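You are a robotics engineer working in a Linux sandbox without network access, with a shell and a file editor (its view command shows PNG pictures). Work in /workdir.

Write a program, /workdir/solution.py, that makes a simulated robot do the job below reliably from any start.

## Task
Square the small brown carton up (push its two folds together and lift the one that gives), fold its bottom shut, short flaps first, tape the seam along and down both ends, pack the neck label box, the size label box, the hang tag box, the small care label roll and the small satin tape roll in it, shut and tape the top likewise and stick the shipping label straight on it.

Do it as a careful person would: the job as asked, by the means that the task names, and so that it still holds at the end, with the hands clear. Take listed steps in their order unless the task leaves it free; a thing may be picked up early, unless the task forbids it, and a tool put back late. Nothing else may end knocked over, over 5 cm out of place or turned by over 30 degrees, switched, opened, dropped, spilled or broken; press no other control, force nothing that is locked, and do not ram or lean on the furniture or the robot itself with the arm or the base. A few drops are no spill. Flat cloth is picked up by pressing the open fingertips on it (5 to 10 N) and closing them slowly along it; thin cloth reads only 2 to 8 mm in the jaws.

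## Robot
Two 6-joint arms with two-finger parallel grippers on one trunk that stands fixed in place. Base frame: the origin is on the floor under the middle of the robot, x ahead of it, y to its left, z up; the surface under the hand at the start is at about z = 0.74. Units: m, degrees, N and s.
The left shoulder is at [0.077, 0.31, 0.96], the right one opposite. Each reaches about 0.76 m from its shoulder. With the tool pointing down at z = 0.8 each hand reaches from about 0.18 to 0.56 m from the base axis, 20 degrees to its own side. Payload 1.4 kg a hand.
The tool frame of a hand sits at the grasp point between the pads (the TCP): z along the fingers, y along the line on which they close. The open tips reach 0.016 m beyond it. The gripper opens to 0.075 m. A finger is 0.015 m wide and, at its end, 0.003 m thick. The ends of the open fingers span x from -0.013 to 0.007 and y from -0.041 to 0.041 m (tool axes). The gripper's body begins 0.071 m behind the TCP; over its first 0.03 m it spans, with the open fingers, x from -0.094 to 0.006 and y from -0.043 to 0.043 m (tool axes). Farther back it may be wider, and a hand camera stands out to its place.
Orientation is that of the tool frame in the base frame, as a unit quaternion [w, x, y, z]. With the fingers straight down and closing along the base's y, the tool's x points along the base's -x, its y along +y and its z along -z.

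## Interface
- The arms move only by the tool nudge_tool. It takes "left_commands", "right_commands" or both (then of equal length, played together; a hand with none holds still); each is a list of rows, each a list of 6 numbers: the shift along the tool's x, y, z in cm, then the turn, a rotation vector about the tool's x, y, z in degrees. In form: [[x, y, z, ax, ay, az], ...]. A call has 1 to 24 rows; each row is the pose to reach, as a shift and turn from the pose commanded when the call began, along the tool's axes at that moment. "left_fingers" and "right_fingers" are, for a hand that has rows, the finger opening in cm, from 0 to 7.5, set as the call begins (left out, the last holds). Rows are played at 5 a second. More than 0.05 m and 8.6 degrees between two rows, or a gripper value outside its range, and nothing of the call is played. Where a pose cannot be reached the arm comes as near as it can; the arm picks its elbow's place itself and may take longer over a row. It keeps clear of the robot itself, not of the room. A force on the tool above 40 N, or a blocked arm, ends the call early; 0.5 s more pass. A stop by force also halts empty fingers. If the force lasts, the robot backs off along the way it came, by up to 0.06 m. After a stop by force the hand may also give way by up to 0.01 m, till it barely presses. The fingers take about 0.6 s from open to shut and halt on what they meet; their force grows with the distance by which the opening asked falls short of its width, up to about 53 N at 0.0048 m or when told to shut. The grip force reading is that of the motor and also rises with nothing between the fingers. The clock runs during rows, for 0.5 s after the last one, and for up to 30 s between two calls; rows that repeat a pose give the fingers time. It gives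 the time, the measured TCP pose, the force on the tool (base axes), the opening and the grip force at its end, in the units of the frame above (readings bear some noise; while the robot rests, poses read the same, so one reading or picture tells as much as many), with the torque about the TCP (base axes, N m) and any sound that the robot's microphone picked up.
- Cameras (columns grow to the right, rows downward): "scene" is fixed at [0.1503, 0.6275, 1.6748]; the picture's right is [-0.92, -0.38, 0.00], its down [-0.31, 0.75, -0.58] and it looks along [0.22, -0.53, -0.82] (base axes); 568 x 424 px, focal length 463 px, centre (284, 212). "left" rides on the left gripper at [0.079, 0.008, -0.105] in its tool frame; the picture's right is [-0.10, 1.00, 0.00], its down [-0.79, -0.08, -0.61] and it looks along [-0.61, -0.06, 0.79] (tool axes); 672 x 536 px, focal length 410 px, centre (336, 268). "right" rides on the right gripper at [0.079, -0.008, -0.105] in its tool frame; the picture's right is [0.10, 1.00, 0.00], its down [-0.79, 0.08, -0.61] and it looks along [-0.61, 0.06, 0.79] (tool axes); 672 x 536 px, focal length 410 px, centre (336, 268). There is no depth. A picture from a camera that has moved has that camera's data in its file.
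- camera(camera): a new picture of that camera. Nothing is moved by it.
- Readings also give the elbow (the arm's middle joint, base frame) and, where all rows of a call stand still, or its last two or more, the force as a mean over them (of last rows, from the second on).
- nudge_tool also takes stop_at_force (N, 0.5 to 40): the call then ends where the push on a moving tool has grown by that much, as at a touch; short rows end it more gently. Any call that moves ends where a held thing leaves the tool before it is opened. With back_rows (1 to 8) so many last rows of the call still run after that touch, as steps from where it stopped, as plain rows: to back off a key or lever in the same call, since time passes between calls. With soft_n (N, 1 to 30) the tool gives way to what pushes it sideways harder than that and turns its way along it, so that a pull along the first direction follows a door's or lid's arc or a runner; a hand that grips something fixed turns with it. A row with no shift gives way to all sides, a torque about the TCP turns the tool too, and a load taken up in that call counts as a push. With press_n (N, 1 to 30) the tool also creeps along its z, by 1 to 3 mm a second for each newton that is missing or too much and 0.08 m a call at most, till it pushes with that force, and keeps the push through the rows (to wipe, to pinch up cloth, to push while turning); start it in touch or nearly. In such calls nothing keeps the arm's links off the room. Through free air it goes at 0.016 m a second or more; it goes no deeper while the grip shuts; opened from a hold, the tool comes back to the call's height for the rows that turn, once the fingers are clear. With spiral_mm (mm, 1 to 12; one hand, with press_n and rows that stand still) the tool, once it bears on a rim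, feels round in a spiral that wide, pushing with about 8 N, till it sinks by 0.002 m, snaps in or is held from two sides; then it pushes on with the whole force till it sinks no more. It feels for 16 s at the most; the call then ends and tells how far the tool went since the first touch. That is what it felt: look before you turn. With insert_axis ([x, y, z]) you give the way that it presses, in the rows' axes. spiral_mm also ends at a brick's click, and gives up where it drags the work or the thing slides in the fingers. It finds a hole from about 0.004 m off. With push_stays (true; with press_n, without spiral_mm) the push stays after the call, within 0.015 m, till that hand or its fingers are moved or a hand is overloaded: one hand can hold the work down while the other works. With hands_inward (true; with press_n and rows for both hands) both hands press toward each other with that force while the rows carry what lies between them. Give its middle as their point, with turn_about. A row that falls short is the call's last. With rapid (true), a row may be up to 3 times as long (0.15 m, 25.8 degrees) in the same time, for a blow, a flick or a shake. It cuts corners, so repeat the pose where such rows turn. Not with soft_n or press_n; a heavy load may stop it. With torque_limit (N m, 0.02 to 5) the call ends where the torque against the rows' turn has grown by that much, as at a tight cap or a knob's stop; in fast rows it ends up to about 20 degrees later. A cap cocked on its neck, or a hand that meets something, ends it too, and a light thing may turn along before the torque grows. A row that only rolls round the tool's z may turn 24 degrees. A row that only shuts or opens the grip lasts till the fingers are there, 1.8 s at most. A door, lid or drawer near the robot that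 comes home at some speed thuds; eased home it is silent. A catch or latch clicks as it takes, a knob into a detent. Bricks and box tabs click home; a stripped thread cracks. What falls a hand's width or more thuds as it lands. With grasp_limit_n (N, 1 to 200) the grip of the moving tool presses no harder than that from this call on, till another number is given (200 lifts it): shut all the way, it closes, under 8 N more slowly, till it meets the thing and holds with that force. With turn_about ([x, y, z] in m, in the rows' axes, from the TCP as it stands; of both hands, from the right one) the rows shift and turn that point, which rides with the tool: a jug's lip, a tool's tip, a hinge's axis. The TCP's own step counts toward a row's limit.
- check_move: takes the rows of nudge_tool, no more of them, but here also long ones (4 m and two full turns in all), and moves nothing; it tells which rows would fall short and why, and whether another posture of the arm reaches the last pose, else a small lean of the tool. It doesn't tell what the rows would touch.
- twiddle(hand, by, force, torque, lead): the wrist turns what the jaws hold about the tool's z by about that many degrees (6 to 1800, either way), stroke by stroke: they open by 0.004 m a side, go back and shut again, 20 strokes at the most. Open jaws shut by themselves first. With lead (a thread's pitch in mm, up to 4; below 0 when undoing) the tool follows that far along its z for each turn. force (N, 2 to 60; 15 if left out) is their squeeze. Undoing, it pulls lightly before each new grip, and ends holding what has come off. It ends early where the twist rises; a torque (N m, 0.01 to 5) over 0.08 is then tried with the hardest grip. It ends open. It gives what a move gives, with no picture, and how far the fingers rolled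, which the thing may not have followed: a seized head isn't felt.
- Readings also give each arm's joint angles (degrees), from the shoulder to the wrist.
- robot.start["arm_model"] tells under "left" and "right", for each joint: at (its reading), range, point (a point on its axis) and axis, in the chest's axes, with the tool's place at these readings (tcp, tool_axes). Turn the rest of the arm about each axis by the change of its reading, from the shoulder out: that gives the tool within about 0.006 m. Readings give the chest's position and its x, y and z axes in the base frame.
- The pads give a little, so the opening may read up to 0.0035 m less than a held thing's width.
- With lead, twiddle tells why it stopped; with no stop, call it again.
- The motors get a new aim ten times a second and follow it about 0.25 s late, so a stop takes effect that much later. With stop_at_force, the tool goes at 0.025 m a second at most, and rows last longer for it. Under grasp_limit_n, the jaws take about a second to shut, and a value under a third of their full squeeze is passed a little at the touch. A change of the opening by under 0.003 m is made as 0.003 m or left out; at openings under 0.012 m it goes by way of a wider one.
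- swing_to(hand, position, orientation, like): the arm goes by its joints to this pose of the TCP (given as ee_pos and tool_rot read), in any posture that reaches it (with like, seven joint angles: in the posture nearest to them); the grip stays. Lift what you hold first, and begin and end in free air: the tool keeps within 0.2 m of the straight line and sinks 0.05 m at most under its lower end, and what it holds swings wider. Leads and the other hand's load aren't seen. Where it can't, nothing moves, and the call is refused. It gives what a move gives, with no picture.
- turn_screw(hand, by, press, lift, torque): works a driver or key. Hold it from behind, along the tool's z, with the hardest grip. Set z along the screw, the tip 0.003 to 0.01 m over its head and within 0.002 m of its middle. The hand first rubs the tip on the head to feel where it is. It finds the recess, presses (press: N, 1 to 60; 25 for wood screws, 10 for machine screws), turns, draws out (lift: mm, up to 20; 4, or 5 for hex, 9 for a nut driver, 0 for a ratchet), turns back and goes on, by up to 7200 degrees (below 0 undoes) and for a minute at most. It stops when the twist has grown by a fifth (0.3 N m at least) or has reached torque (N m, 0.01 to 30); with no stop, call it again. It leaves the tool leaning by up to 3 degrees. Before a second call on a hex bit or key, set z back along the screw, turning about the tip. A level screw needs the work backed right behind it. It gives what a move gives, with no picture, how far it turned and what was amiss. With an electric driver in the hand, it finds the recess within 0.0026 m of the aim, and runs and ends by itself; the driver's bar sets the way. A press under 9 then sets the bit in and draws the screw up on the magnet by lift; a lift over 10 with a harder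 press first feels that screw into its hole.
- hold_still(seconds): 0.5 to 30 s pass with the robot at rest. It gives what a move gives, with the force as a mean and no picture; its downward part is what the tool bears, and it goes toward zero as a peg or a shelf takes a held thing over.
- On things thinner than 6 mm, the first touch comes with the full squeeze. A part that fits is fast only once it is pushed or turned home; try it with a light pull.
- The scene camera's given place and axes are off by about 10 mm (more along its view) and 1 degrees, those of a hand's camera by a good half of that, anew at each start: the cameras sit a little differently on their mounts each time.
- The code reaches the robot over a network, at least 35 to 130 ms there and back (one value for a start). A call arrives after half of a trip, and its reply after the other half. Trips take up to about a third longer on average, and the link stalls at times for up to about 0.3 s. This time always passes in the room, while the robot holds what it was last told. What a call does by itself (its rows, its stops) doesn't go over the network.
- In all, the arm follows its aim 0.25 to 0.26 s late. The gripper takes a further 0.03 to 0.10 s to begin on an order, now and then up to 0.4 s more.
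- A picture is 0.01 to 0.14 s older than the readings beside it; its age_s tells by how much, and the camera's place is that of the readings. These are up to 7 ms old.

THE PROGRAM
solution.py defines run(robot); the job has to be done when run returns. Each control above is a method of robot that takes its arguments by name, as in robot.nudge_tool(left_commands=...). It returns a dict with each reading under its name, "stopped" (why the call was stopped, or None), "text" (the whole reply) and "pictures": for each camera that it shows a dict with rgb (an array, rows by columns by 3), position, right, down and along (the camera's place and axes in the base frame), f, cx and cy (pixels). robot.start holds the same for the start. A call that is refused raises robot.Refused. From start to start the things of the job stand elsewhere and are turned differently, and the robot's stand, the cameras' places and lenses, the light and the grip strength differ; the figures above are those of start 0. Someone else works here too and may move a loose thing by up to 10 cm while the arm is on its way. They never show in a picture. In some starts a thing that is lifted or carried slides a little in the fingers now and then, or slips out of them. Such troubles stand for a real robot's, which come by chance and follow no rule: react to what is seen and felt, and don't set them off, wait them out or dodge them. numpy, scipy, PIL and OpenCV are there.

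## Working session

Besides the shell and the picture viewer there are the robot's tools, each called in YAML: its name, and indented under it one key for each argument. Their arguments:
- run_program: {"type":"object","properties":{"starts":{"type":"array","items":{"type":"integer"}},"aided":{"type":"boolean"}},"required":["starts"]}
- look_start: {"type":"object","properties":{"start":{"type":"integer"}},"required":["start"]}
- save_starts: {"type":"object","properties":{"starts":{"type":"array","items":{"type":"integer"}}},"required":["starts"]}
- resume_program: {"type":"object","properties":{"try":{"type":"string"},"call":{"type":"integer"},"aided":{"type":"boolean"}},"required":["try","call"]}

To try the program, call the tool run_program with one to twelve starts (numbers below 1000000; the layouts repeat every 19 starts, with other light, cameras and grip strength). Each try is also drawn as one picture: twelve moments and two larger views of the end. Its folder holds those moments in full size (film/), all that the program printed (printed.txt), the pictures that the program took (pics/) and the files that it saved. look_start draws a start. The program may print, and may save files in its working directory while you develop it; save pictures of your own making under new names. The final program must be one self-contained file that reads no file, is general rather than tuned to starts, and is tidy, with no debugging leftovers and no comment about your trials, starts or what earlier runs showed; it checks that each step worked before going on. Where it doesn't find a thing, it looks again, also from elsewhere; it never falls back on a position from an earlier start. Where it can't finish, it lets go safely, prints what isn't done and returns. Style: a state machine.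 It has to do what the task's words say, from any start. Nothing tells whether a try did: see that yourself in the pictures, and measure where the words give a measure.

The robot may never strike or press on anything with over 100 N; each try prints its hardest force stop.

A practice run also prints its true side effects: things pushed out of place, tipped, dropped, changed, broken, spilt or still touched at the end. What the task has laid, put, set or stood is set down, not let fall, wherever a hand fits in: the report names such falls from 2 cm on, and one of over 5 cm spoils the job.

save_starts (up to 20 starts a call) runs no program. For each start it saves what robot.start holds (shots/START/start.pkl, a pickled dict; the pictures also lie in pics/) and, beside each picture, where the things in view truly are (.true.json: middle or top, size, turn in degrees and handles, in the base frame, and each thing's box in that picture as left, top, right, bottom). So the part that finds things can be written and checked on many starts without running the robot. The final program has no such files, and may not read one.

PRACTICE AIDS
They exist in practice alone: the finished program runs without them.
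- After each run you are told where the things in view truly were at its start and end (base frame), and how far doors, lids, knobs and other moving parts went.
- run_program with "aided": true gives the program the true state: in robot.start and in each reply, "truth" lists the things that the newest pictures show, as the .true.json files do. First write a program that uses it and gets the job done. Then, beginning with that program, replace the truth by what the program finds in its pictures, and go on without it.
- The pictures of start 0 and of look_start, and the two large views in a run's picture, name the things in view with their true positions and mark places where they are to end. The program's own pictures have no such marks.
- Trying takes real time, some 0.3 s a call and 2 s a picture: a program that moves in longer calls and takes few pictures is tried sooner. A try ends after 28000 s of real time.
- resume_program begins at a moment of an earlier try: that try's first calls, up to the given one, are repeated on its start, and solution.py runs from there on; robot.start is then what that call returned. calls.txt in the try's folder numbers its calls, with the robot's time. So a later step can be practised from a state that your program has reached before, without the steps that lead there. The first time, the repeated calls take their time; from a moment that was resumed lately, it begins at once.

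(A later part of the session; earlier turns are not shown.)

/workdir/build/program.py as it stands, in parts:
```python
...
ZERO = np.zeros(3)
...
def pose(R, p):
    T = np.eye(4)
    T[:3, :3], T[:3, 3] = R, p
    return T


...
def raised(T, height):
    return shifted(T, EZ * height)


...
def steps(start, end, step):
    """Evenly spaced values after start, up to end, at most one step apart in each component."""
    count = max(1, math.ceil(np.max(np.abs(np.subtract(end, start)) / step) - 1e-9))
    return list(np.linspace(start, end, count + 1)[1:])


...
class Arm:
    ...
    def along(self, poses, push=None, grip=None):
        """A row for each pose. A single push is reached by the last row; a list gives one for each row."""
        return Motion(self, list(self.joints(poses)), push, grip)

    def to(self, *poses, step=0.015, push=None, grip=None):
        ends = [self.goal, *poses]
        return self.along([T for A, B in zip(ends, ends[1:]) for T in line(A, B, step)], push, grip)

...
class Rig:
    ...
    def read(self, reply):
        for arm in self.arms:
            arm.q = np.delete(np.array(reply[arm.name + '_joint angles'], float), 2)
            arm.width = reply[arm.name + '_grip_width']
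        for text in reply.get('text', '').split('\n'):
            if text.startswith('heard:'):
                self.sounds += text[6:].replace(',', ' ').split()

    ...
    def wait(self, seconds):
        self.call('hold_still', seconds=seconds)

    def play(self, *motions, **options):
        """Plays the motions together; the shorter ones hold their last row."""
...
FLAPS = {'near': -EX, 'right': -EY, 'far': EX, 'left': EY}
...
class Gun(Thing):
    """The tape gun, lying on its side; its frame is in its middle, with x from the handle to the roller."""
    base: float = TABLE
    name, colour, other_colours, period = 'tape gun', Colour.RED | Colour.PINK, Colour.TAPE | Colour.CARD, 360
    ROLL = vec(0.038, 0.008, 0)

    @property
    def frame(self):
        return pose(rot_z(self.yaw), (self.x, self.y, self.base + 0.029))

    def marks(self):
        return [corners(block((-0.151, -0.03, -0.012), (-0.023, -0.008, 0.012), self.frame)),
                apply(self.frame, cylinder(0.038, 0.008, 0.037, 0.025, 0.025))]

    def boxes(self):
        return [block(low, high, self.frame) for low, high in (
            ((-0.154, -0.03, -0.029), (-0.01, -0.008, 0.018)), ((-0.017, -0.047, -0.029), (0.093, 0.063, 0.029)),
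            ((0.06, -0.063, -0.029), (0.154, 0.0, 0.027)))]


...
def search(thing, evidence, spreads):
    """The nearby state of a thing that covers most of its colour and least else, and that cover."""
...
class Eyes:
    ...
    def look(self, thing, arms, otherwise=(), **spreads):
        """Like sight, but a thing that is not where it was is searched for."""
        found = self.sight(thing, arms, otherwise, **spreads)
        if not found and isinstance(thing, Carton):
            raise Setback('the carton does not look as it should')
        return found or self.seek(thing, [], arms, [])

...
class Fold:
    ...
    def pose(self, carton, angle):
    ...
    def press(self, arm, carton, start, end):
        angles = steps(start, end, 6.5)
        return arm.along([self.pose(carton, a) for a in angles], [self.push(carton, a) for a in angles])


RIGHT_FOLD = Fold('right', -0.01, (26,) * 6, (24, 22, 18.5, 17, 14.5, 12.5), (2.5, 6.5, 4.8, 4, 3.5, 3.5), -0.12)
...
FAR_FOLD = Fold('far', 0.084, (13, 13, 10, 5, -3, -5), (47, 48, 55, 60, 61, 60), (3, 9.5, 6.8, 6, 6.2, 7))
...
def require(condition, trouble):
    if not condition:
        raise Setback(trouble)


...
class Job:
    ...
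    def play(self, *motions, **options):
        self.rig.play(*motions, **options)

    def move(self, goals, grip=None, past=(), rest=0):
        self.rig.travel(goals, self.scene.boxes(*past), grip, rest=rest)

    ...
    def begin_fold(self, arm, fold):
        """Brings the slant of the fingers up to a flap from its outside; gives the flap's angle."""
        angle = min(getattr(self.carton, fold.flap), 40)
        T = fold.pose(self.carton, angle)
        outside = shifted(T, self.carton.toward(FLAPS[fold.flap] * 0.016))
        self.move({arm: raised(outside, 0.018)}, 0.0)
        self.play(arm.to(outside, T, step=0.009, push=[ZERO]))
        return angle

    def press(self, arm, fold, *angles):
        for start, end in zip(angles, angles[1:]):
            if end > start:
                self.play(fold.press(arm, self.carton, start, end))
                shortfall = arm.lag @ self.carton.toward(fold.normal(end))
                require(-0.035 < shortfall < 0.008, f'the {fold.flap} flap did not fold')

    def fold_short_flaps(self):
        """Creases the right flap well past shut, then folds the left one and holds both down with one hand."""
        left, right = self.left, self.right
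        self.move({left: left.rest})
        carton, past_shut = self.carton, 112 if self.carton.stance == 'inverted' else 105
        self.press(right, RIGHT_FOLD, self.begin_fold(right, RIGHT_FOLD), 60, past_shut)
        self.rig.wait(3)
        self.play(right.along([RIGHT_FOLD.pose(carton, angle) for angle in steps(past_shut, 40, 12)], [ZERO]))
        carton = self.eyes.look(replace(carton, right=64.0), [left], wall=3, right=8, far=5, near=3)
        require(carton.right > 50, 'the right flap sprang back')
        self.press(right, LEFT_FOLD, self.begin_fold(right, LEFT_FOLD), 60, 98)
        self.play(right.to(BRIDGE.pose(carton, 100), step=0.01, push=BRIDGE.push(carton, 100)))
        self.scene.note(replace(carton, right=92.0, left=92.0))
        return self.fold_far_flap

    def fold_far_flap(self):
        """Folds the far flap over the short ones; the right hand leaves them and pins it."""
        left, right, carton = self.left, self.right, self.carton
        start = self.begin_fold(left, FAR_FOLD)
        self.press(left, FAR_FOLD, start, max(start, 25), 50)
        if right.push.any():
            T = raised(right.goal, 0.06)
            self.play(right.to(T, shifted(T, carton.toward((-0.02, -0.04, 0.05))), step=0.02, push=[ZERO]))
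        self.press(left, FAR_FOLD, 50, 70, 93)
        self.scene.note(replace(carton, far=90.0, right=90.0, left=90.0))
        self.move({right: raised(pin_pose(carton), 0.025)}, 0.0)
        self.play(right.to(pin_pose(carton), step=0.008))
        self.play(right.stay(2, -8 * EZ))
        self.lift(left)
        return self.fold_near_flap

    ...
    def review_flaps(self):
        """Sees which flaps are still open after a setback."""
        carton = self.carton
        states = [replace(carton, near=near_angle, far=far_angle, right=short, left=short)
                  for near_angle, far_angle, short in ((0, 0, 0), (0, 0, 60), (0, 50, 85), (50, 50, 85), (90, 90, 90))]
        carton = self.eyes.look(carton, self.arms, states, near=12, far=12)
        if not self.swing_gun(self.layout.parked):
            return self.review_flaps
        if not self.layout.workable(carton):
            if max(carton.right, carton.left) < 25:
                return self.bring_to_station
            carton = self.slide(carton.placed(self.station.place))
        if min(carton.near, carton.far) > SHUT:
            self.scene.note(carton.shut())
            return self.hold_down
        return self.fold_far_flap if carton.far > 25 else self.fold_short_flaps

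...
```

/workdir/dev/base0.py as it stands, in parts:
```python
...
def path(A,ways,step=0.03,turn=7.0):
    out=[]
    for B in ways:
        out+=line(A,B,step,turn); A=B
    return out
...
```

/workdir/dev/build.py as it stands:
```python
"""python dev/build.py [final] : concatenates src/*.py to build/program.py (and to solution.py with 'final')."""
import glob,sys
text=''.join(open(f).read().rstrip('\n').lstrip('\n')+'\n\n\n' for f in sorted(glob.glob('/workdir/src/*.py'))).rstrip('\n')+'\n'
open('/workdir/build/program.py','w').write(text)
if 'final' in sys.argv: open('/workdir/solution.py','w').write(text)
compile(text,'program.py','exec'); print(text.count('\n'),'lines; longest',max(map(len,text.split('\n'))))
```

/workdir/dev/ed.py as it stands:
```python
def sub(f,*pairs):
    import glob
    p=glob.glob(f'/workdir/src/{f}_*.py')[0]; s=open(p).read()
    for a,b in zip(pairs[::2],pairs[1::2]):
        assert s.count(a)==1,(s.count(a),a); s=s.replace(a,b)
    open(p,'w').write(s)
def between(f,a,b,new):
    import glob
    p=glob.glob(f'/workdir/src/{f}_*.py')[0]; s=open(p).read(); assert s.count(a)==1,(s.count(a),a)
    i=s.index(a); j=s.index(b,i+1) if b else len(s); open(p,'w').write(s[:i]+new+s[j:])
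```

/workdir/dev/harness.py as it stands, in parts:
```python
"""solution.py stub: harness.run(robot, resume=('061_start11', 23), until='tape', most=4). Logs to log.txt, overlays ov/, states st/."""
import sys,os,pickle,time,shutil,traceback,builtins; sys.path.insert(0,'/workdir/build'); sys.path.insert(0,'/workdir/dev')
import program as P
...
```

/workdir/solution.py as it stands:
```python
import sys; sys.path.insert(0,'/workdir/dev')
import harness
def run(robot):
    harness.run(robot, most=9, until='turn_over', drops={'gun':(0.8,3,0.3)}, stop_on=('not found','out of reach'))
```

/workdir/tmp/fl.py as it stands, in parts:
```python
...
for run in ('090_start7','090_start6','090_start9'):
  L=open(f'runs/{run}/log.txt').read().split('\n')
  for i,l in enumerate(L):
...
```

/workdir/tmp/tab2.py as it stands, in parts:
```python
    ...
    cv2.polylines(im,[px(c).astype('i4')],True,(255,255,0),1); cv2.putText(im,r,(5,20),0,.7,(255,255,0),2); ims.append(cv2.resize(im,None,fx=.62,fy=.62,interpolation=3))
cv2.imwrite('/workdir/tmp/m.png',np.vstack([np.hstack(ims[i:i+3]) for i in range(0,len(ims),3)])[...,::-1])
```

```bash
cd /workdir; grep -H "DROP" runs/094*/log.txt | sed 's|runs/094_start||; s|/log.txt||; s/tape gun//' | cut -c1-170; for k in 39 40 41 42 43 45 46 48 50 38; do grep "tape gun.*err" runs/094_start$k/log.txt | tail -1 | cut -c1-120 | sed "s/^/$k /"; done
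```

```text
38:210   397 DROP  start_tape/travel:[2643] row 5/24 low 0.090 at (610,-473,908) -> ('(640,-509,769)', 94.0, 0)
39:252   479 DROP  lay_gun_down/put_back/put/travel:[2692] row 24/69 low 0.260 at (539,-332,1232) -> None
40:203   372 DROP  start_tape/travel:[2643] row 5/24 low 0.081 at (570,-412,889) -> ('(561,-427,769)', 44.0, 0)
40:272   497 DROP  start_tape/travel:[2643] row 21/23 low 0.169 at (542,-130,1113) -> ('(517,-349,767)', 143.0, 176)
42:200   383 DROP  start_tape/travel:[2643] row 19/25 low 0.157 at (595,-214,1073) -> None
43:225   422 DROP  start_tape/travel:[2643] row 7/25 low 0.106 at (626,-513,935) -> ('(544,-577,789)', 115.0, 90)
45:262   478 DROP  let_go/put_back/put/travel:[] row 18/48 low 0.236 at (658,-72,1145) -> ('(589,-37,789)', 60.0, 90)
46:257   455 DROP  start_tape/travel:[2643] row 15/25 low 0.137 at (651,-279,1025) -> None
47:271   488 DROP  start_tape/travel:[2643] row 5/24 low 0.077 at (503,-427,884) -> ('(533,-442,769)', 97.0, 0)
47:357   609 DROP  start_tape/travel:[2643] row 9/24 low 0.093 at (542,-379,933) -> ('(560,-387,769)', 119.0, 0)
47:405   681 DROP  start_tape/travel:[2643] row 4/24 low 0.072 at (482,-440,872) -> ('(483,-439,769)', 73.0, 0)
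48:219   415 DROP  start_tape/travel:[2643] row 23/25 low 0.169 at (577,-112,1131) -> None
50:210   401 DROP  start_tape/travel:[2643] row 2/24 low 0.068 at (497,-495,868) -> ('(508,-490,769)', 55.0, 0)
50:267   507 DROP  start_tape/travel:[2643] row 1/24 low 0.061 at (472,-505,847) -> ('(451,-495,769)', 56.0, 0)
50:341   656 DROP  let_go/put_back/put/travel:[] row 23/41 low 0.154 at (624,-318,1061) -> None
39 287   533     find q0.00 tape gun (528,-341) 75.2 | err (-130,-110) z798 -58 tilt 59 [ov57]
40 306   550     find q0.22 tape gun (629,-410) -178.4 | err (-112,62) z767 -39 tilt 176 [ov80]
41 245   438     find q0.00 tape gun (268,170) -39.8 | err (72,-42) z800 -7 tilt 90 [ov44]
42 189   366     fit q0.82 tape gun (330,-479) 41.0 | err (-1,6) z769 -0 tilt 0 [ov28]
43 243   445     find q0.08 tape gun (533,-650) 1.2 | err (2,61) z789 112 tilt 90 [ov48]
45 282   503     find q0.15 tape gun (491,-208) -128.9 | err (90,177) z789 -170 tilt 90 [ov51]
46 271   474     find q0.32 tape gun (757,-374) -76.5 | err (-91,156) z789 -165 tilt 90 [ov48]
48 208   397     fit q0.81 tape gun (348,-524) 37.8 | err (3,1) z769 1 tilt 0 [ov29]
50 314   601     fit q0.73 tape gun (418,-501) 48.0 | err (0,1) z769 0 tilt 0 [ov68]
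38 263   491     fit q0.83 tape gun (640,-516) 99.7 | err (-0,4) z769 -1 tilt 0 [ov64]
```

```bash
cd /workdir; python - <<'EOF'
import cv2,numpy as np,glob
ims=[]
for k in (38,39,40,41,42,43,45,46,48,50):
    fs=sorted(glob.glob(f'runs/094_start{k}/pics/*scene.png'))
    f=fs[-1] if k!=41 else sorted(glob.glob(f'runs/094_start{k}/film/*.png'))[-1]
    im=cv2.imread(f); 
    if k==41: print(im.shape)
    im=cv2.resize(im,(568,424))[10:330,120:520]; cv2.putText(im,str(k),(4,16),0,.6,(0,255,255),2); ims.append(im)
while len(ims)%4: ims.append(ims[0]*0)
cv2.imwrite('tmp/m.png',np.vstack([np.hstack(ims[i:i+4]) for i in range(0,len(ims),4)]))
EOF
```

```text
(400, 640, 3)
```

View /workdir/tmp/m.png

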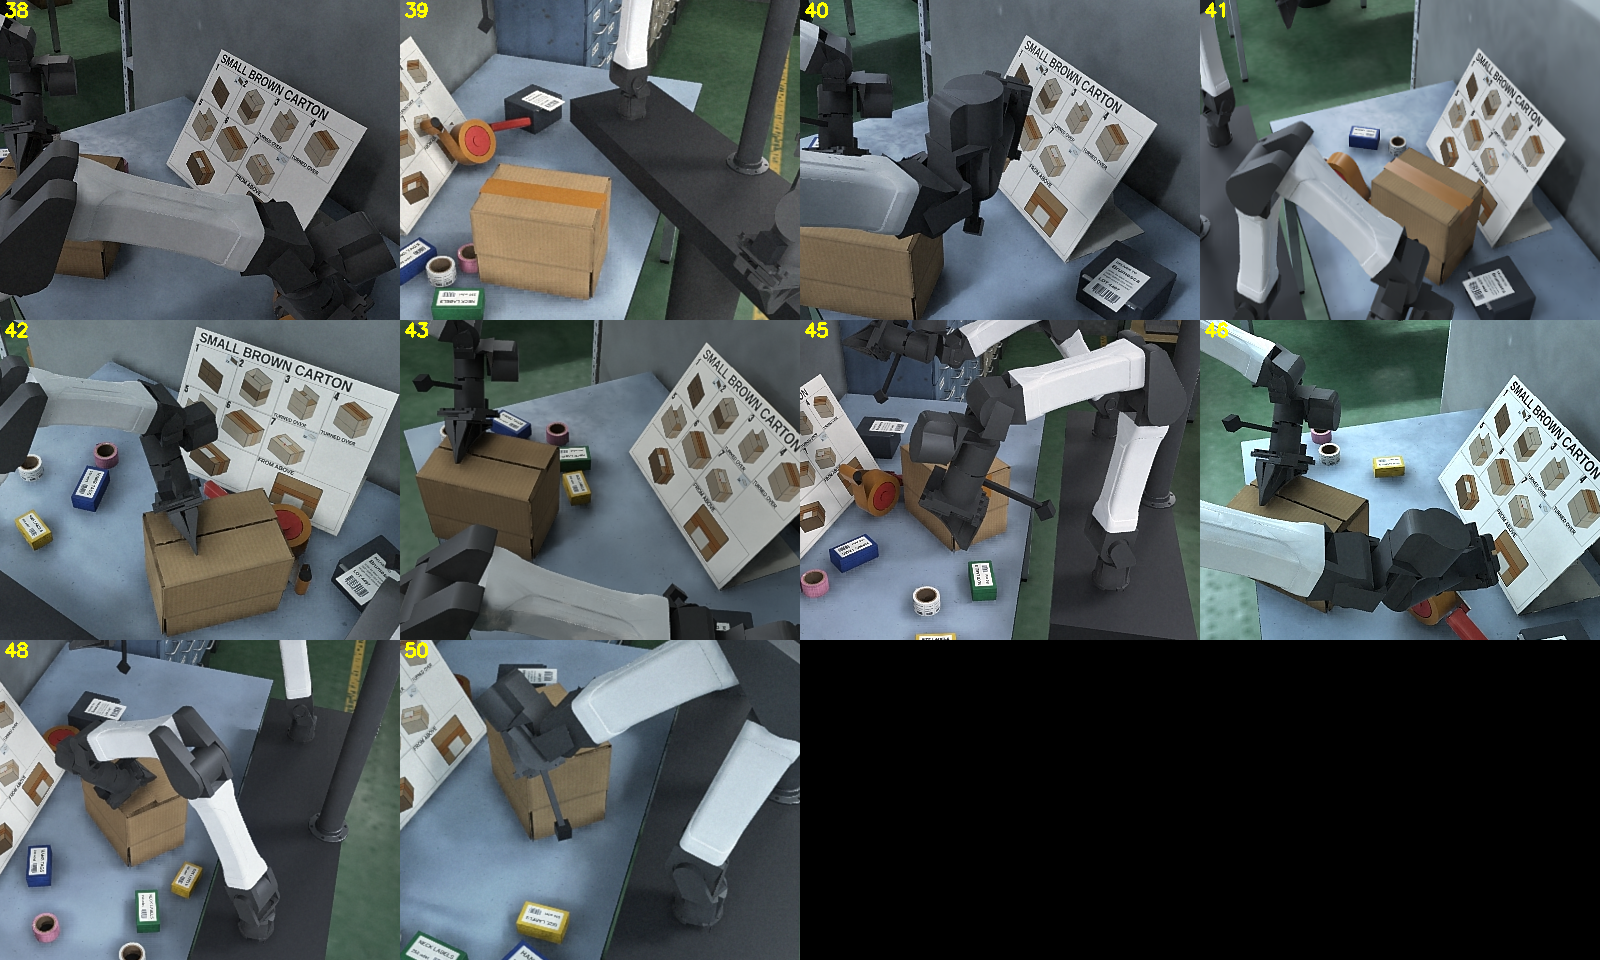

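```bash
cd /workdir
awk '/STATE.*fold_short/{f=1} f' runs/094_start44/log.txt | head -64 | sed 's/:\[[0-9]*\]//' | cut -c1-150
```

```text
212   341 STATE 19 fold_short_flaps
213   342   fold_short_flaps/travel L lag(-3,1,-3) | err (0,4,-1) -0 tilt 90 l0 W90 b-6
214   346   fold_short_flaps/begin_fold/travel R lag(-2,0,-4) | err (0,4,-1) -0 tilt 90 r-1 f0 b-6 l0
215   347   fold_short_flaps/begin_fold R lag(-1,-1,-1) F[3, 0, 0] w0.0 | err (-7,13,-1) -0 tilt 90 r2 f0 b-6 l0
216   350   fold_short_flaps/press R lag(-2,2,-7) F[-2, -8, 1] w0.0 | err (-8,13,-1) -0 tilt 90 r63 f0 b-6 l0
217   352   fold_short_flaps/press R lag(4,-6,4) F[1, 2, 7] w0.0 | err (-8,13,-1) -0 tilt 90 r115 f0 b-6
219   357   fold_short_flaps R lag(-0,-3,-0) F[4, 8, 2] w0.0 | err (-9,15,-1) 1 tilt 90 r66 f0 b-6 l0
220   361   fold_short_flaps/look/sight/inspect/shoot/travel L lag(-1,-2,-3) | err (-9,15,-1) 1 tilt 90 r66 f0 b-6 l0 W87
221   361     fit q0.87 carton (405,33) 45.2 inverted w86 n1 f-6 r64 l0 | err (-1,-1,-1) -0 tilt 90 r66 f0 b-6 l0 W87 [ov26]
223   369   fold_short_flaps/begin_fold/travel R lag(3,1,-6) | err (-1,-1,-1) -0 tilt 90 l0 W87 f0 b-6 r66
224   370   fold_short_flaps/begin_fold R lag(-1,1,-1) F[-8, -6, -2] w0.0 | err (7,-5,-1) -0 tilt 90 l2 W87 f0 b-6 r66
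225   373   fold_short_flaps/press R lag(1,-1,-10) F[-12, -4, -1] w0.0 | err (12,-8,-1) -0 tilt 90 l66 f0 W89 b-6 r66
226   374   fold_short_flaps/press R lag(-6,7,2) F[0, 2, 9] w0.0 | err (18,-17,-1) -0 tilt 90 l104 W89 f0 b-6 r93
227   376   fold_short_flaps R lag(-11,2,6) F[7, 5, 5] w0.0 | err (18,-17,-1) -0 tilt 90 l103 W89 f0 b-6 r85
227   376 STATE 20 fold_far_flap
229   383   fold_far_flap/begin_fold/travel L lag(-2,0,-4) | err (18,-17,-1) -0 tilt 90 l103 W89 f0 b-6 r84
230   384   fold_far_flap/begin_fold L lag(-3,3,-4) F[6, -1, 2] w0.0 | err (18,-17,-1) -0 tilt 90 l103 W89 f0 b-5 r84
231   386   fold_far_flap/press L lag(-38,11,-59) F[4, 0, 2] w0.0 | err (18,-18,-1) -0 tilt 90 l105 W88 f0 b1 r84
231   386 PRINT fold_far_flap: the far flap did not fold
232   387   let_go L lag(-10,2,-17) F[-2, 0, -3] w15.1 R lag(-7,5,8) F[6, 3, 2] w15.1 | err (15,-21,-1) -0 tilt 90 l102 W88 f0 b1 r83
233   388   let_go/lift L lag(1,-3,3) F[-1, -2, -4] w15.1 | err (15,-21,-1) -0 tilt 90 l102 W88 f0 b1 r83
234   390   let_go/lift R lag(-0,5,3) F[-6, -3, -2] w15.1 | err (20,-19,-1) -0 tilt 90 l60 f0 W88 b1 r66
234   390 STATE 21 review_flaps
235   392   review_flaps/look/sight/inspect/shoot/travel L lag(1,-2,-0) R lag(-0,0,-0) | err (19,-22,-1) -0 tilt 90 f-0 l60 b1 W88 r66
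237   392     fit q0.81 carton (423,11) 45.1 inverted w88 n0 f0 r92 l92 | err (-0,1,-1) -0 tilt 90 f-0 l60 b1 W88 r66 [ov27]
237   392     fit q0.54 carton (422,11) 45.1 inverted w87 n0 f1 r0 l0 | err (1,1,-1) -0 tilt 90 f-0 l60 b1 W88 r66 [ov28]
237   392     fit q0.86 carton (423,11) 45.1 inverted w88 n0 f0 r60 l60 | err (-0,1,-1) -0 tilt 90 f-0 l60 b1 W88 r66 [ov29]
237   392     fit q0.69 carton (423,11) 45.2 inverted w88 n0 f50 r85 l85 | err (-0,1,-1) -0 tilt 90 f-0 l60 b1 W88 r66 [ov30]
237   392     fit q0.56 carton (420,11) 45.0 inverted w87 n50 f52 r85 l85 | err (3,-0,-1) -0 tilt 90 f-0 l60 b1 W88 r66 [ov31]
237   392     fit q0.63 carton (422,11) 45.1 inverted w88 n88 f91 r90 l90 | err (1,1,-1) -0 tilt 90 f-0 l60 b1 W88 r66 [ov32]
238   398   review_flaps/swing_gun/look/sight/inspect/shoot/travel R lag(-1,0,-3) | err (-0,1,-1) -0 tilt 90 l60 b1 W88 f-0 r66
239   398     fit q0.87 tape gun (330,-474) 41.6 | err (6,7) z769 0 tilt 0 [ov33]
239   398 STATE 22 fold_short_flaps
240   402   fold_short_flaps/travel L lag(-3,-0,-2) | err (-0,1,-1) -0 tilt 90 W88 l60 b1
242   410   fold_short_flaps/begin_fold/travel R lag(0,-2,-1) | err (-0,1,-1) -0 tilt 90 r66 f-0 b1 l60 W88
243   411   fold_short_flaps/begin_fold R lag(-2,1,-1) F[-5, -7, -1] w0.0 | err (-0,1,-1) -0 tilt 90 r66 f-0 b1 l60 W88
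244   412   fold_short_flaps/press R lag(-8,-1,-15) F[-2, -5, 1] w0.0 | err (-1,2,-1) -0 tilt 90 r75 f-0 b1 l60 W88
245   414   fold_short_flaps/press R lag(1,-7,16) F[-1, 0, 12] w0.0 | err (-6,12,-1) -2 tilt 90 r97 f-0 b0 l80
245   414 PRINT fold_short_flaps: the right flap did not fold
246   416   let_go L lag(-3,0,-3) F[-1, -1, 3] w74.8 R lag(6,-6,7) F[0, 2, 6] w15.1 | err (-9,9,-1) -2 tilt 90 r114 b0 f-0 l88
247   417   let_go/lift L lag(0,1,-1) F[-4, -3, -4] w74.8 | err (-9,9,-1) -2 tilt 90 r114 b0 f-0 l88
248   418   let_go/lift R lag(4,-4,1) F[0, -1, -4] w15.1 | err (-9,11,-1) -2 tilt 90 r72 b0 f-0 l60 W87
249   419   let_go/lift R lag(4,-1,-1) F[-6, -8, -3] w15.1 | err (-9,11,-1) -2 tilt 90 r67 b0 f-0 l60 W87
249   419 STATE 23 review_flaps
250   424   review_flaps/look/sight/inspect/shoot/travel L lag(-2,-2,-3) R lag(-1,-0,1) | err (-9,11,-1) -2 tilt 90 l60 f-0 W87 b0 r67
252   424     fit q0.89 carton (417,18) 43.3 inverted w87 n-2 f-0 r60 l60 | err (-1,2,-1) -1 tilt 90 l60 f-0 W87 b0 r67 [ov34]
252   424     fit q0.66 carton (416,18) 43.5 inverted w88 n-1 f1 r0 l0 | err (-1,2,-1) -1 tilt 90 l60 f-0 W87 b0 r67 [ov35]
252   424     fit q0.89 carton (417,18) 43.3 inverted w87 n-2 f-0 r60 l60 | err (-1,2,-1) -1 tilt 90 l60 f-0 W87 b0 r67 [ov36]
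252   424     fit q0.73 carton (415,17) 43.4 inverted w87 n-1 f61 r85 l85 | err (1,2,-1) -1 tilt 90 l60 f-0 W87 b0 r67 [ov37]
252   424     fit q0.52 carton (415,18) 43.4 inverted w87 n52 f55 r85 l85 | err (0,2,-1) -1 tilt 90 l60 f-0 W87 b0 r67 [ov38]
252   424     fit q0.69 carton (415,17) 43.4 inverted w87 n90 f93 r90 l90 | err (1,2,-1) -1 tilt 90 l60 f-0 W87 b0 r67 [ov39]
253   428   review_flaps/swing_gun/look/sight/inspect/shoot/travel R lag(-2,-1,-3) | err (-1,2,-1) -1 tilt 90 l60 W87 b0 f-0 r67
254   428     fit q0.86 tape gun (329,-474) 41.6 | err (7,7) z769 0 tilt 0 [ov40]
254   428 STATE 24 fold_short_flaps
255   432   fold_short_flaps/travel L lag(-1,-3,-0) | err (-1,2,-1) -1 tilt 90 f-0 W87 l60 r67 b0
256   435   fold_short_flaps/begin_fold/travel R lag(2,-1,-2) | err (-1,2,-1) -1 tilt 90 r67 b0 f-0 l60 W87
257   437   fold_short_flaps/begin_fold R lag(-1,2,-3) F[-4, -7, -2] w0.0 | err (-1,2,-1) -1 tilt 90 r67 f-0 b0 l60 W87
258   438   fold_short_flaps/press R lag(-7,0,-14) F[-3, -6, -1] w0.0 | err (-1,2,-1) -1 tilt 90 r74 f-0 b0 l60 W87
259   440   fold_short_flaps/press R lag(2,-6,14) F[-1, 2, 12] w0.0 | err (-5,12,-1) -3 tilt 90 r99 f-0 b-0 l82 W87
259   440 PRINT fold_short_flaps: the right flap did not fold
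260   442   let_go L lag(-0,1,1) F[1, -1, -3] w74.8 R lag(6,-6,6) F[-1, 0, 5] w14.8 | err (-9,9,-1) -3 tilt 90 r117 b-0 f-0 l89 W88
261   443   let_go/lift L lag(3,2,0) F[-4, -3, -5] w74.8 | err (-9,9,-1) -3 tilt 90 r117 b-0 f-0 l89 W88
262   444   let_go/lift R lag(5,-2,-0) F[-1, 0, -4] w15.1 | err (-8,11,-1) -3 tilt 90 r73 b-0 f-0 l60 W87
263   445   let_go/lift R lag(5,-1,-4) F[-5, -6, -3] w15.1 | err (-8,11,-1) -3 tilt 90 r69 b-0 f-0 l60 W87
```

```bash
cd /workdir; cat > dev/shift.py <<'EOF'
"carton error (along the seam, across) at steps of the folding"
import sys,glob,re,math
for f in sorted(sum((glob.glob(f'/workdir/runs/{r}_*/log.txt') for r in sys.argv[1:]),[])):
    L=open(f).read().split('\n'); out=None
    for l in L:
        if 'STATE' in l:
            if 'fold_short' in l:
                if out: print(f.split('/')[-2][4:].replace('start',''),*out)
                out=[]
            elif out is not None and 'fold_' not in l: print(f.split('/')[-2][4:].replace('start',''),*out); out=None
            elif out is not None: out.append('|')
        elif out is not None and 'PRINT' in l: out.append('FAIL')
        elif out is not None and re.search(r'begin_fold:|press:|fold_short_flaps:',l) and 'travel' not in l:
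            m=re.search(r'err \((-?\d+),(-?\d+)',l)
            if m: x,y=map(int,m.groups()); out.append('%3.0f'%(-x*.7+y*.7))
            else: out.append('  ?')
EOF
python dev/shift.py 092 094 | cut -c1-100
```

```text
1   3   5   5   5  -3  -7  -8  -7 |  -7  -7  -7  -8  -8 |   1   1   1
1   3   3   3   3  -1  -5 -10 -10 | -10 -10 -10  -3  -3 |   0   0   0
19  11  14  14  15  -9 -17 -24 -24 | -25 -26 -27 -33 -34 |   0   1   1
19   0   1   1   1  -1  -5 -12 -12 | -12 -11 -10  -6  -6 |  -2  -2  -2
25   8  10  10  11   0  -7  -7  -8 |  -8  -8  -8 -11 -12 |   0   0   0
25   2   2   2   2   0  -1  -6  -6 |  -6  -3  -3   3   3 |  -2  -2  -2
26  10  13  13  14  -1  -7  -8  -8 |  -8  -8  -8 -11 -11 |   1   1   1
26   1   1   1   1  -2  -3 -14 -14 | -14 -14 -13  -8  -8 |   1   1   1
31   5   8   8   9   3  -6  -6  -7 |  -6  -6  -6 -10 -10 |   0   0   1
31   3   3   3   3   1   1   1   1 |   1   1   1   4   4 |   0   0   0
33   1   2   2   2  -1  -5  -5  -5 |  -5  -5  -5 -10 -10 |  -4  -4  -1
33   0   0   0   0  -1  -5 -10 -10 | -10 -10 -10  -5  -5 |  -3  -3  -3
34  -1  -1  -1   2   1  -1  -1  -1 |  -1  -1  -1  -4  -4 |  -2  -2  -2
34   2   2   2   2   0   0   0   0 |   0   0   0   1   1 |  -1  -1  -1
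35   4   5   6   7  -3 -12 -13 -12 | -12 -12 -12 -19 -19 |  -4  -3  -3
35  -1  -1  -1  -1  -3  -3  -3  -3 |  -3  -3  -3   3   3 |  -3  -3  -3
36   2   2   3   6  -1  -3  -3  -3 |  -3  -3  -3 -11 -14 |   0   0   0
36  -1  -1  -1  -1  -2  -3  -4  -4 |  -4  -4  -4   3   3 |  -1  -1  -1
37   5   8   8  10  -1  -5  -5  -5 |  -6  -5  -6 -11 -11 |   1   1   1
37   2   2   2   2  -1  -2  -5  -5 |  -5  -4  -4   1   0 |  -1  -1  -1
38  10  11  11  12  -3  -8  -8  -8 |  -8  -8  -8 -13 -13 |  -2  -2  -1
39   8   8   8   8   1  -6 -15 -15 | -15 -18 -20 -27 -27 |   5   5   5
40   8  10  10  11   0  -2  -3  -3 |  -3  -3  -3  -8  -8 |   2   2   2
41  -4   2   3   4  -5 -10 -10 -10 | -10 -10 -11 -17 -19 |  -5  -5  -4
42   1   1   3   4   0  -6  -6  -6 |  -6  -6  -6 -10 -13 |   1   1   1
43   1   2   2   2  -2  -9  -9 -10 | -10 -10 -10 -15 -16 |  -4  -4  -4
44  14  15  15  17  -8 -14 -24 -24 | -24 -25 FAIL
44   1   2  13 FAIL
44   2   2  12 FAIL
44   1   5  13 FAIL
44   0   0  12 FAIL
44   1   2  12 FAIL
44  -1   4  12 FAIL
45  13  16  16  16  -1  -8  -7  -7 |  -8  -8  -8 -14 -14 |   3   3 FAIL
46   6   9   8   9   1  -4  -4  -5 |  -5  -4  -4 -10 -12 |  -1  -1  -1
47   5  13  13  14   1  -2  -3  -3 |  -4  -3  -3  -7  -7 |   0   0   0
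48   9  17  17  16   1  -6  -7  -7 |  -8  -8  -7 -15 -15 |   0   0   0
50   7  10  10  11   3  -1  -1  -1 |  -1  -2  -1  -4  -4 |   0   0   1
```

```bash
cd /workdir; cat > tmp/e1.py <<'EOF'
import sys; sys.path.insert(0,'/workdir/dev')
from ed import *
sub('k',"""        self.move({arm: raised(outside, 0.018)}, 0.0)
        self.play(arm.to(outside, T, step=0.009, push=[ZERO]))
""","""        self.move({arm: raised(outside, 0.018)}, 0.0)
        self.play(arm.to(raised(outside, 0.006), raised(T, 0.006), T, step=0.009, push=[ZERO]))
""","""        self.press(right, RIGHT_FOLD, self.begin_fold(right, RIGHT_FOLD), 60, past_shut)
        self.rig.wait(3)
        self.play(right.along([RIGHT_FOLD.pose(carton, angle) for angle in steps(past_shut, 40, 12)], [ZERO]))
        carton = self.eyes.look(replace(carton, right=64.0), [left], wall=3, right=8, far=5, near=3)
        require(carton.right > 50, 'the right flap sprang back')
""","""        if carton.right < 50:
            self.press(right, RIGHT_FOLD, self.begin_fold(right, RIGHT_FOLD), 60, past_shut)
            self.rig.wait(3)
            self.play(right.along([RIGHT_FOLD.pose(carton, angle) for angle in steps(past_shut, 40, 12)], [ZERO]))
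            carton = self.eyes.look(replace(carton, right=64.0), [left], wall=3, right=8, far=5, near=3)
            require(carton.right > 50, 'the right flap sprang back')
""","""        left, right, carton = self.left, self.right, self.carton
        start = self.begin_fold(left, FAR_FOLD)
""","""        left, right = self.left, self.right
        carton = self.eyes.look(self.carton, [left], far=4)
        start = self.begin_fold(left, FAR_FOLD)
""","""        states = [replace(carton, near=near_angle, far=far_angle, right=short, left=short)
                  for near_angle, far_angle, short in ((0, 0, 0), (0, 0, 60), (0, 50, 85), (50, 50, 85), (90, 90, 90))]
""","""        stages = (0, 0, 0, 0), (0, 64, 0, 0), (0, 64, 0, 60), (0, 85, 50, 85), (50, 85, 50, 85), (90, 90, 90, 90)
        states = [replace(carton, **dict(zip(FLAPS, stage))) for stage in stages]
""")
EOF
python tmp/e1.py; python dev/build.py
awk '/STATE.*fold_near/{f=1} f' runs/094_start45/log.txt | head -12 | sed 's/:\[[0-9]*\]//' | cut -c1-150; grep -h "fold_near_flap/press" runs/092*/log.txt runs/094*/log.txt | sed 's/.*L lag//; s/w0.0 | err ([^)]*)//; s/tilt 90//' | awk '{f="";for(i=1;i<=NF;i++) if($i~/^f[0-9]/) f=$i; printf "%s %s; ", $1, f}' | fold -w 200
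```

```text
2860 lines; longest 120
189   338 STATE 18 fold_near_flap
190   341   fold_near_flap/look/sight/inspect/shoot/travel L lag(0,1,-1) | err (15,-5,-1) 4 tilt 90 r90 b90 f0 l90
191   341     fit q0.94 carton (416,-17) 47.9 inverted w88 n0 f88 r90 l90 | err (-2,2,-1) 1 tilt 90 r90 b90 f0 l90 [ov26]
193   349   fold_near_flap/begin_fold/travel L lag(2,0,-3) | err (-2,2,-1) 1 tilt 90 r90 b90 f0 l90
194   350   fold_near_flap/begin_fold L lag(-0,1,-3) F[-8, 6, -4] w0.0 | err (-2,2,-1) 1 tilt 90 r90 f0 b90 l90 W87
195   353   fold_near_flap/press L lag(-10,-5,9) F[-10, 0, 7] w0.0 | err (5,9,-1) -0 tilt 90 r90 f25 b90 l90 W88
195   353 PRINT fold_near_flap: the near flap did not fold
196   354   let_go L lag(-6,-9,16) F[-9, 2, 0] w15.0 R lag(2,5,12) F[2, 1, 2] w15.0 | err (4,13,-1) -1 tilt 90 r90 f23 b90 l90 W88
197   355   let_go/lift L lag(-3,-4,4) F[-6, 1, -4] w15.0 | err (3,21,-1) -5 tilt 90 r90 f10 b90 l90 W89
198   356   let_go/lift R lag(4,6,5) F[-14, -2, -4] w15.0 | err (1,19,-1) -5 tilt 90 r88 f10 b57 l87 W89
198   356 STATE 19 review_flaps
199   361   review_flaps/look/sight/inspect/shoot/travel L lag(1,0,-5) R lag(0,2,-2) | err (-12,20,-1) -8 tilt 90 f10 l86 b50 r88 W89
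(6,7,-8) f50; (2,-2,-3) f90; (-1,4,-8) f90; (0,-4,-3) f90; (-3,1,-1) f41; (-0,2,-3) f90; (-3,1,1) f90; (2,-4,-2) f90; (4,5,-7) f50; (1,-3,-1) f90; (4,5,-9) f90; (2,-5,1) f90; (-1,4,-1) f41; (1,-3,-5) 
f90; (3,6,-8) f90; (1,-3,-5) f90; (-1,2,3) f38; (-1,-2,-3) f90; (2,5,-7) f90; (-1,-4,-2) f90; (-2,0,7) f32; (1,-3,-5) f90; (2,7,-8) f90; (0,-2,-5) f90; (3,5,-1) f43; (-0,-3,-3) f90; (3,6,-8) f90; (1,-
3,-2) f90; (-1,0,5) f34; (2,-4,-3) f90; (4,6,-8) f90; (1,-4,-2) f90; (4,6,-5) f48; (2,-2,-2) f90; (3,6,-9) f90; (1,-2,-2) f90; (0,0,2) f40; (2,-4,-4) f90; (4,5,-9) f90; (1,-3,-3) f90; (1,3,1) f41; (0,
-3,-2) f90; (0,5,-5) f46; (2,-3,-3) f90; (3,5,2) f41; (-1,-1,-3) f90; (3,9,-18) f59; (-4,4,-3) f90; (-1,3,0) f41; (0,-3,-4) f90; (1,4,0) f43; (1,-3,-3) f90; (2,5,-2) f46; (1,-3,-1) f90; (-10,-5,9) f25
; (2,6,-8) f48; (1,-3,-5) f90; (1,4,-0) f43; (1,-6,-2) f90; (4,7,-4) f48; (1,-4,-0) f90; (-1,3,-1) f43; (0,-3,-1) f90; (3,3,-0) f42; (-1,-2,-3) f90; (2,9,-18) f58; (-5,3,-3) f90; (4,12,-20) f61; (-2,5
,-3) f90; 
```

```bash
cd /workdir && ls && wc -l src/*.py && cat solution.py
```

```text
build
dev
old
pics
runs
shots
solution.py
src
start0
tmp
   178 src/a_geometry.py
   207 src/b_arm.py
   163 src/c_planning.py
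   137 src/d_rig.py
   270 src/e_models.py
   167 src/f_vision.py
   247 src/g_fitting.py
   227 src/h_eyes.py
   314 src/i_handling.py
   303 src/j_layout.py
   639 src/k_job.py
  2852 total
import sys; sys.path.insert(0,'/workdir/dev')
import harness
def run(robot):
    harness.run(robot, most=9, until='turn_over', drops={'gun':(0.8,3,0.3)}, stop_on=('not found','out of reach'))
```

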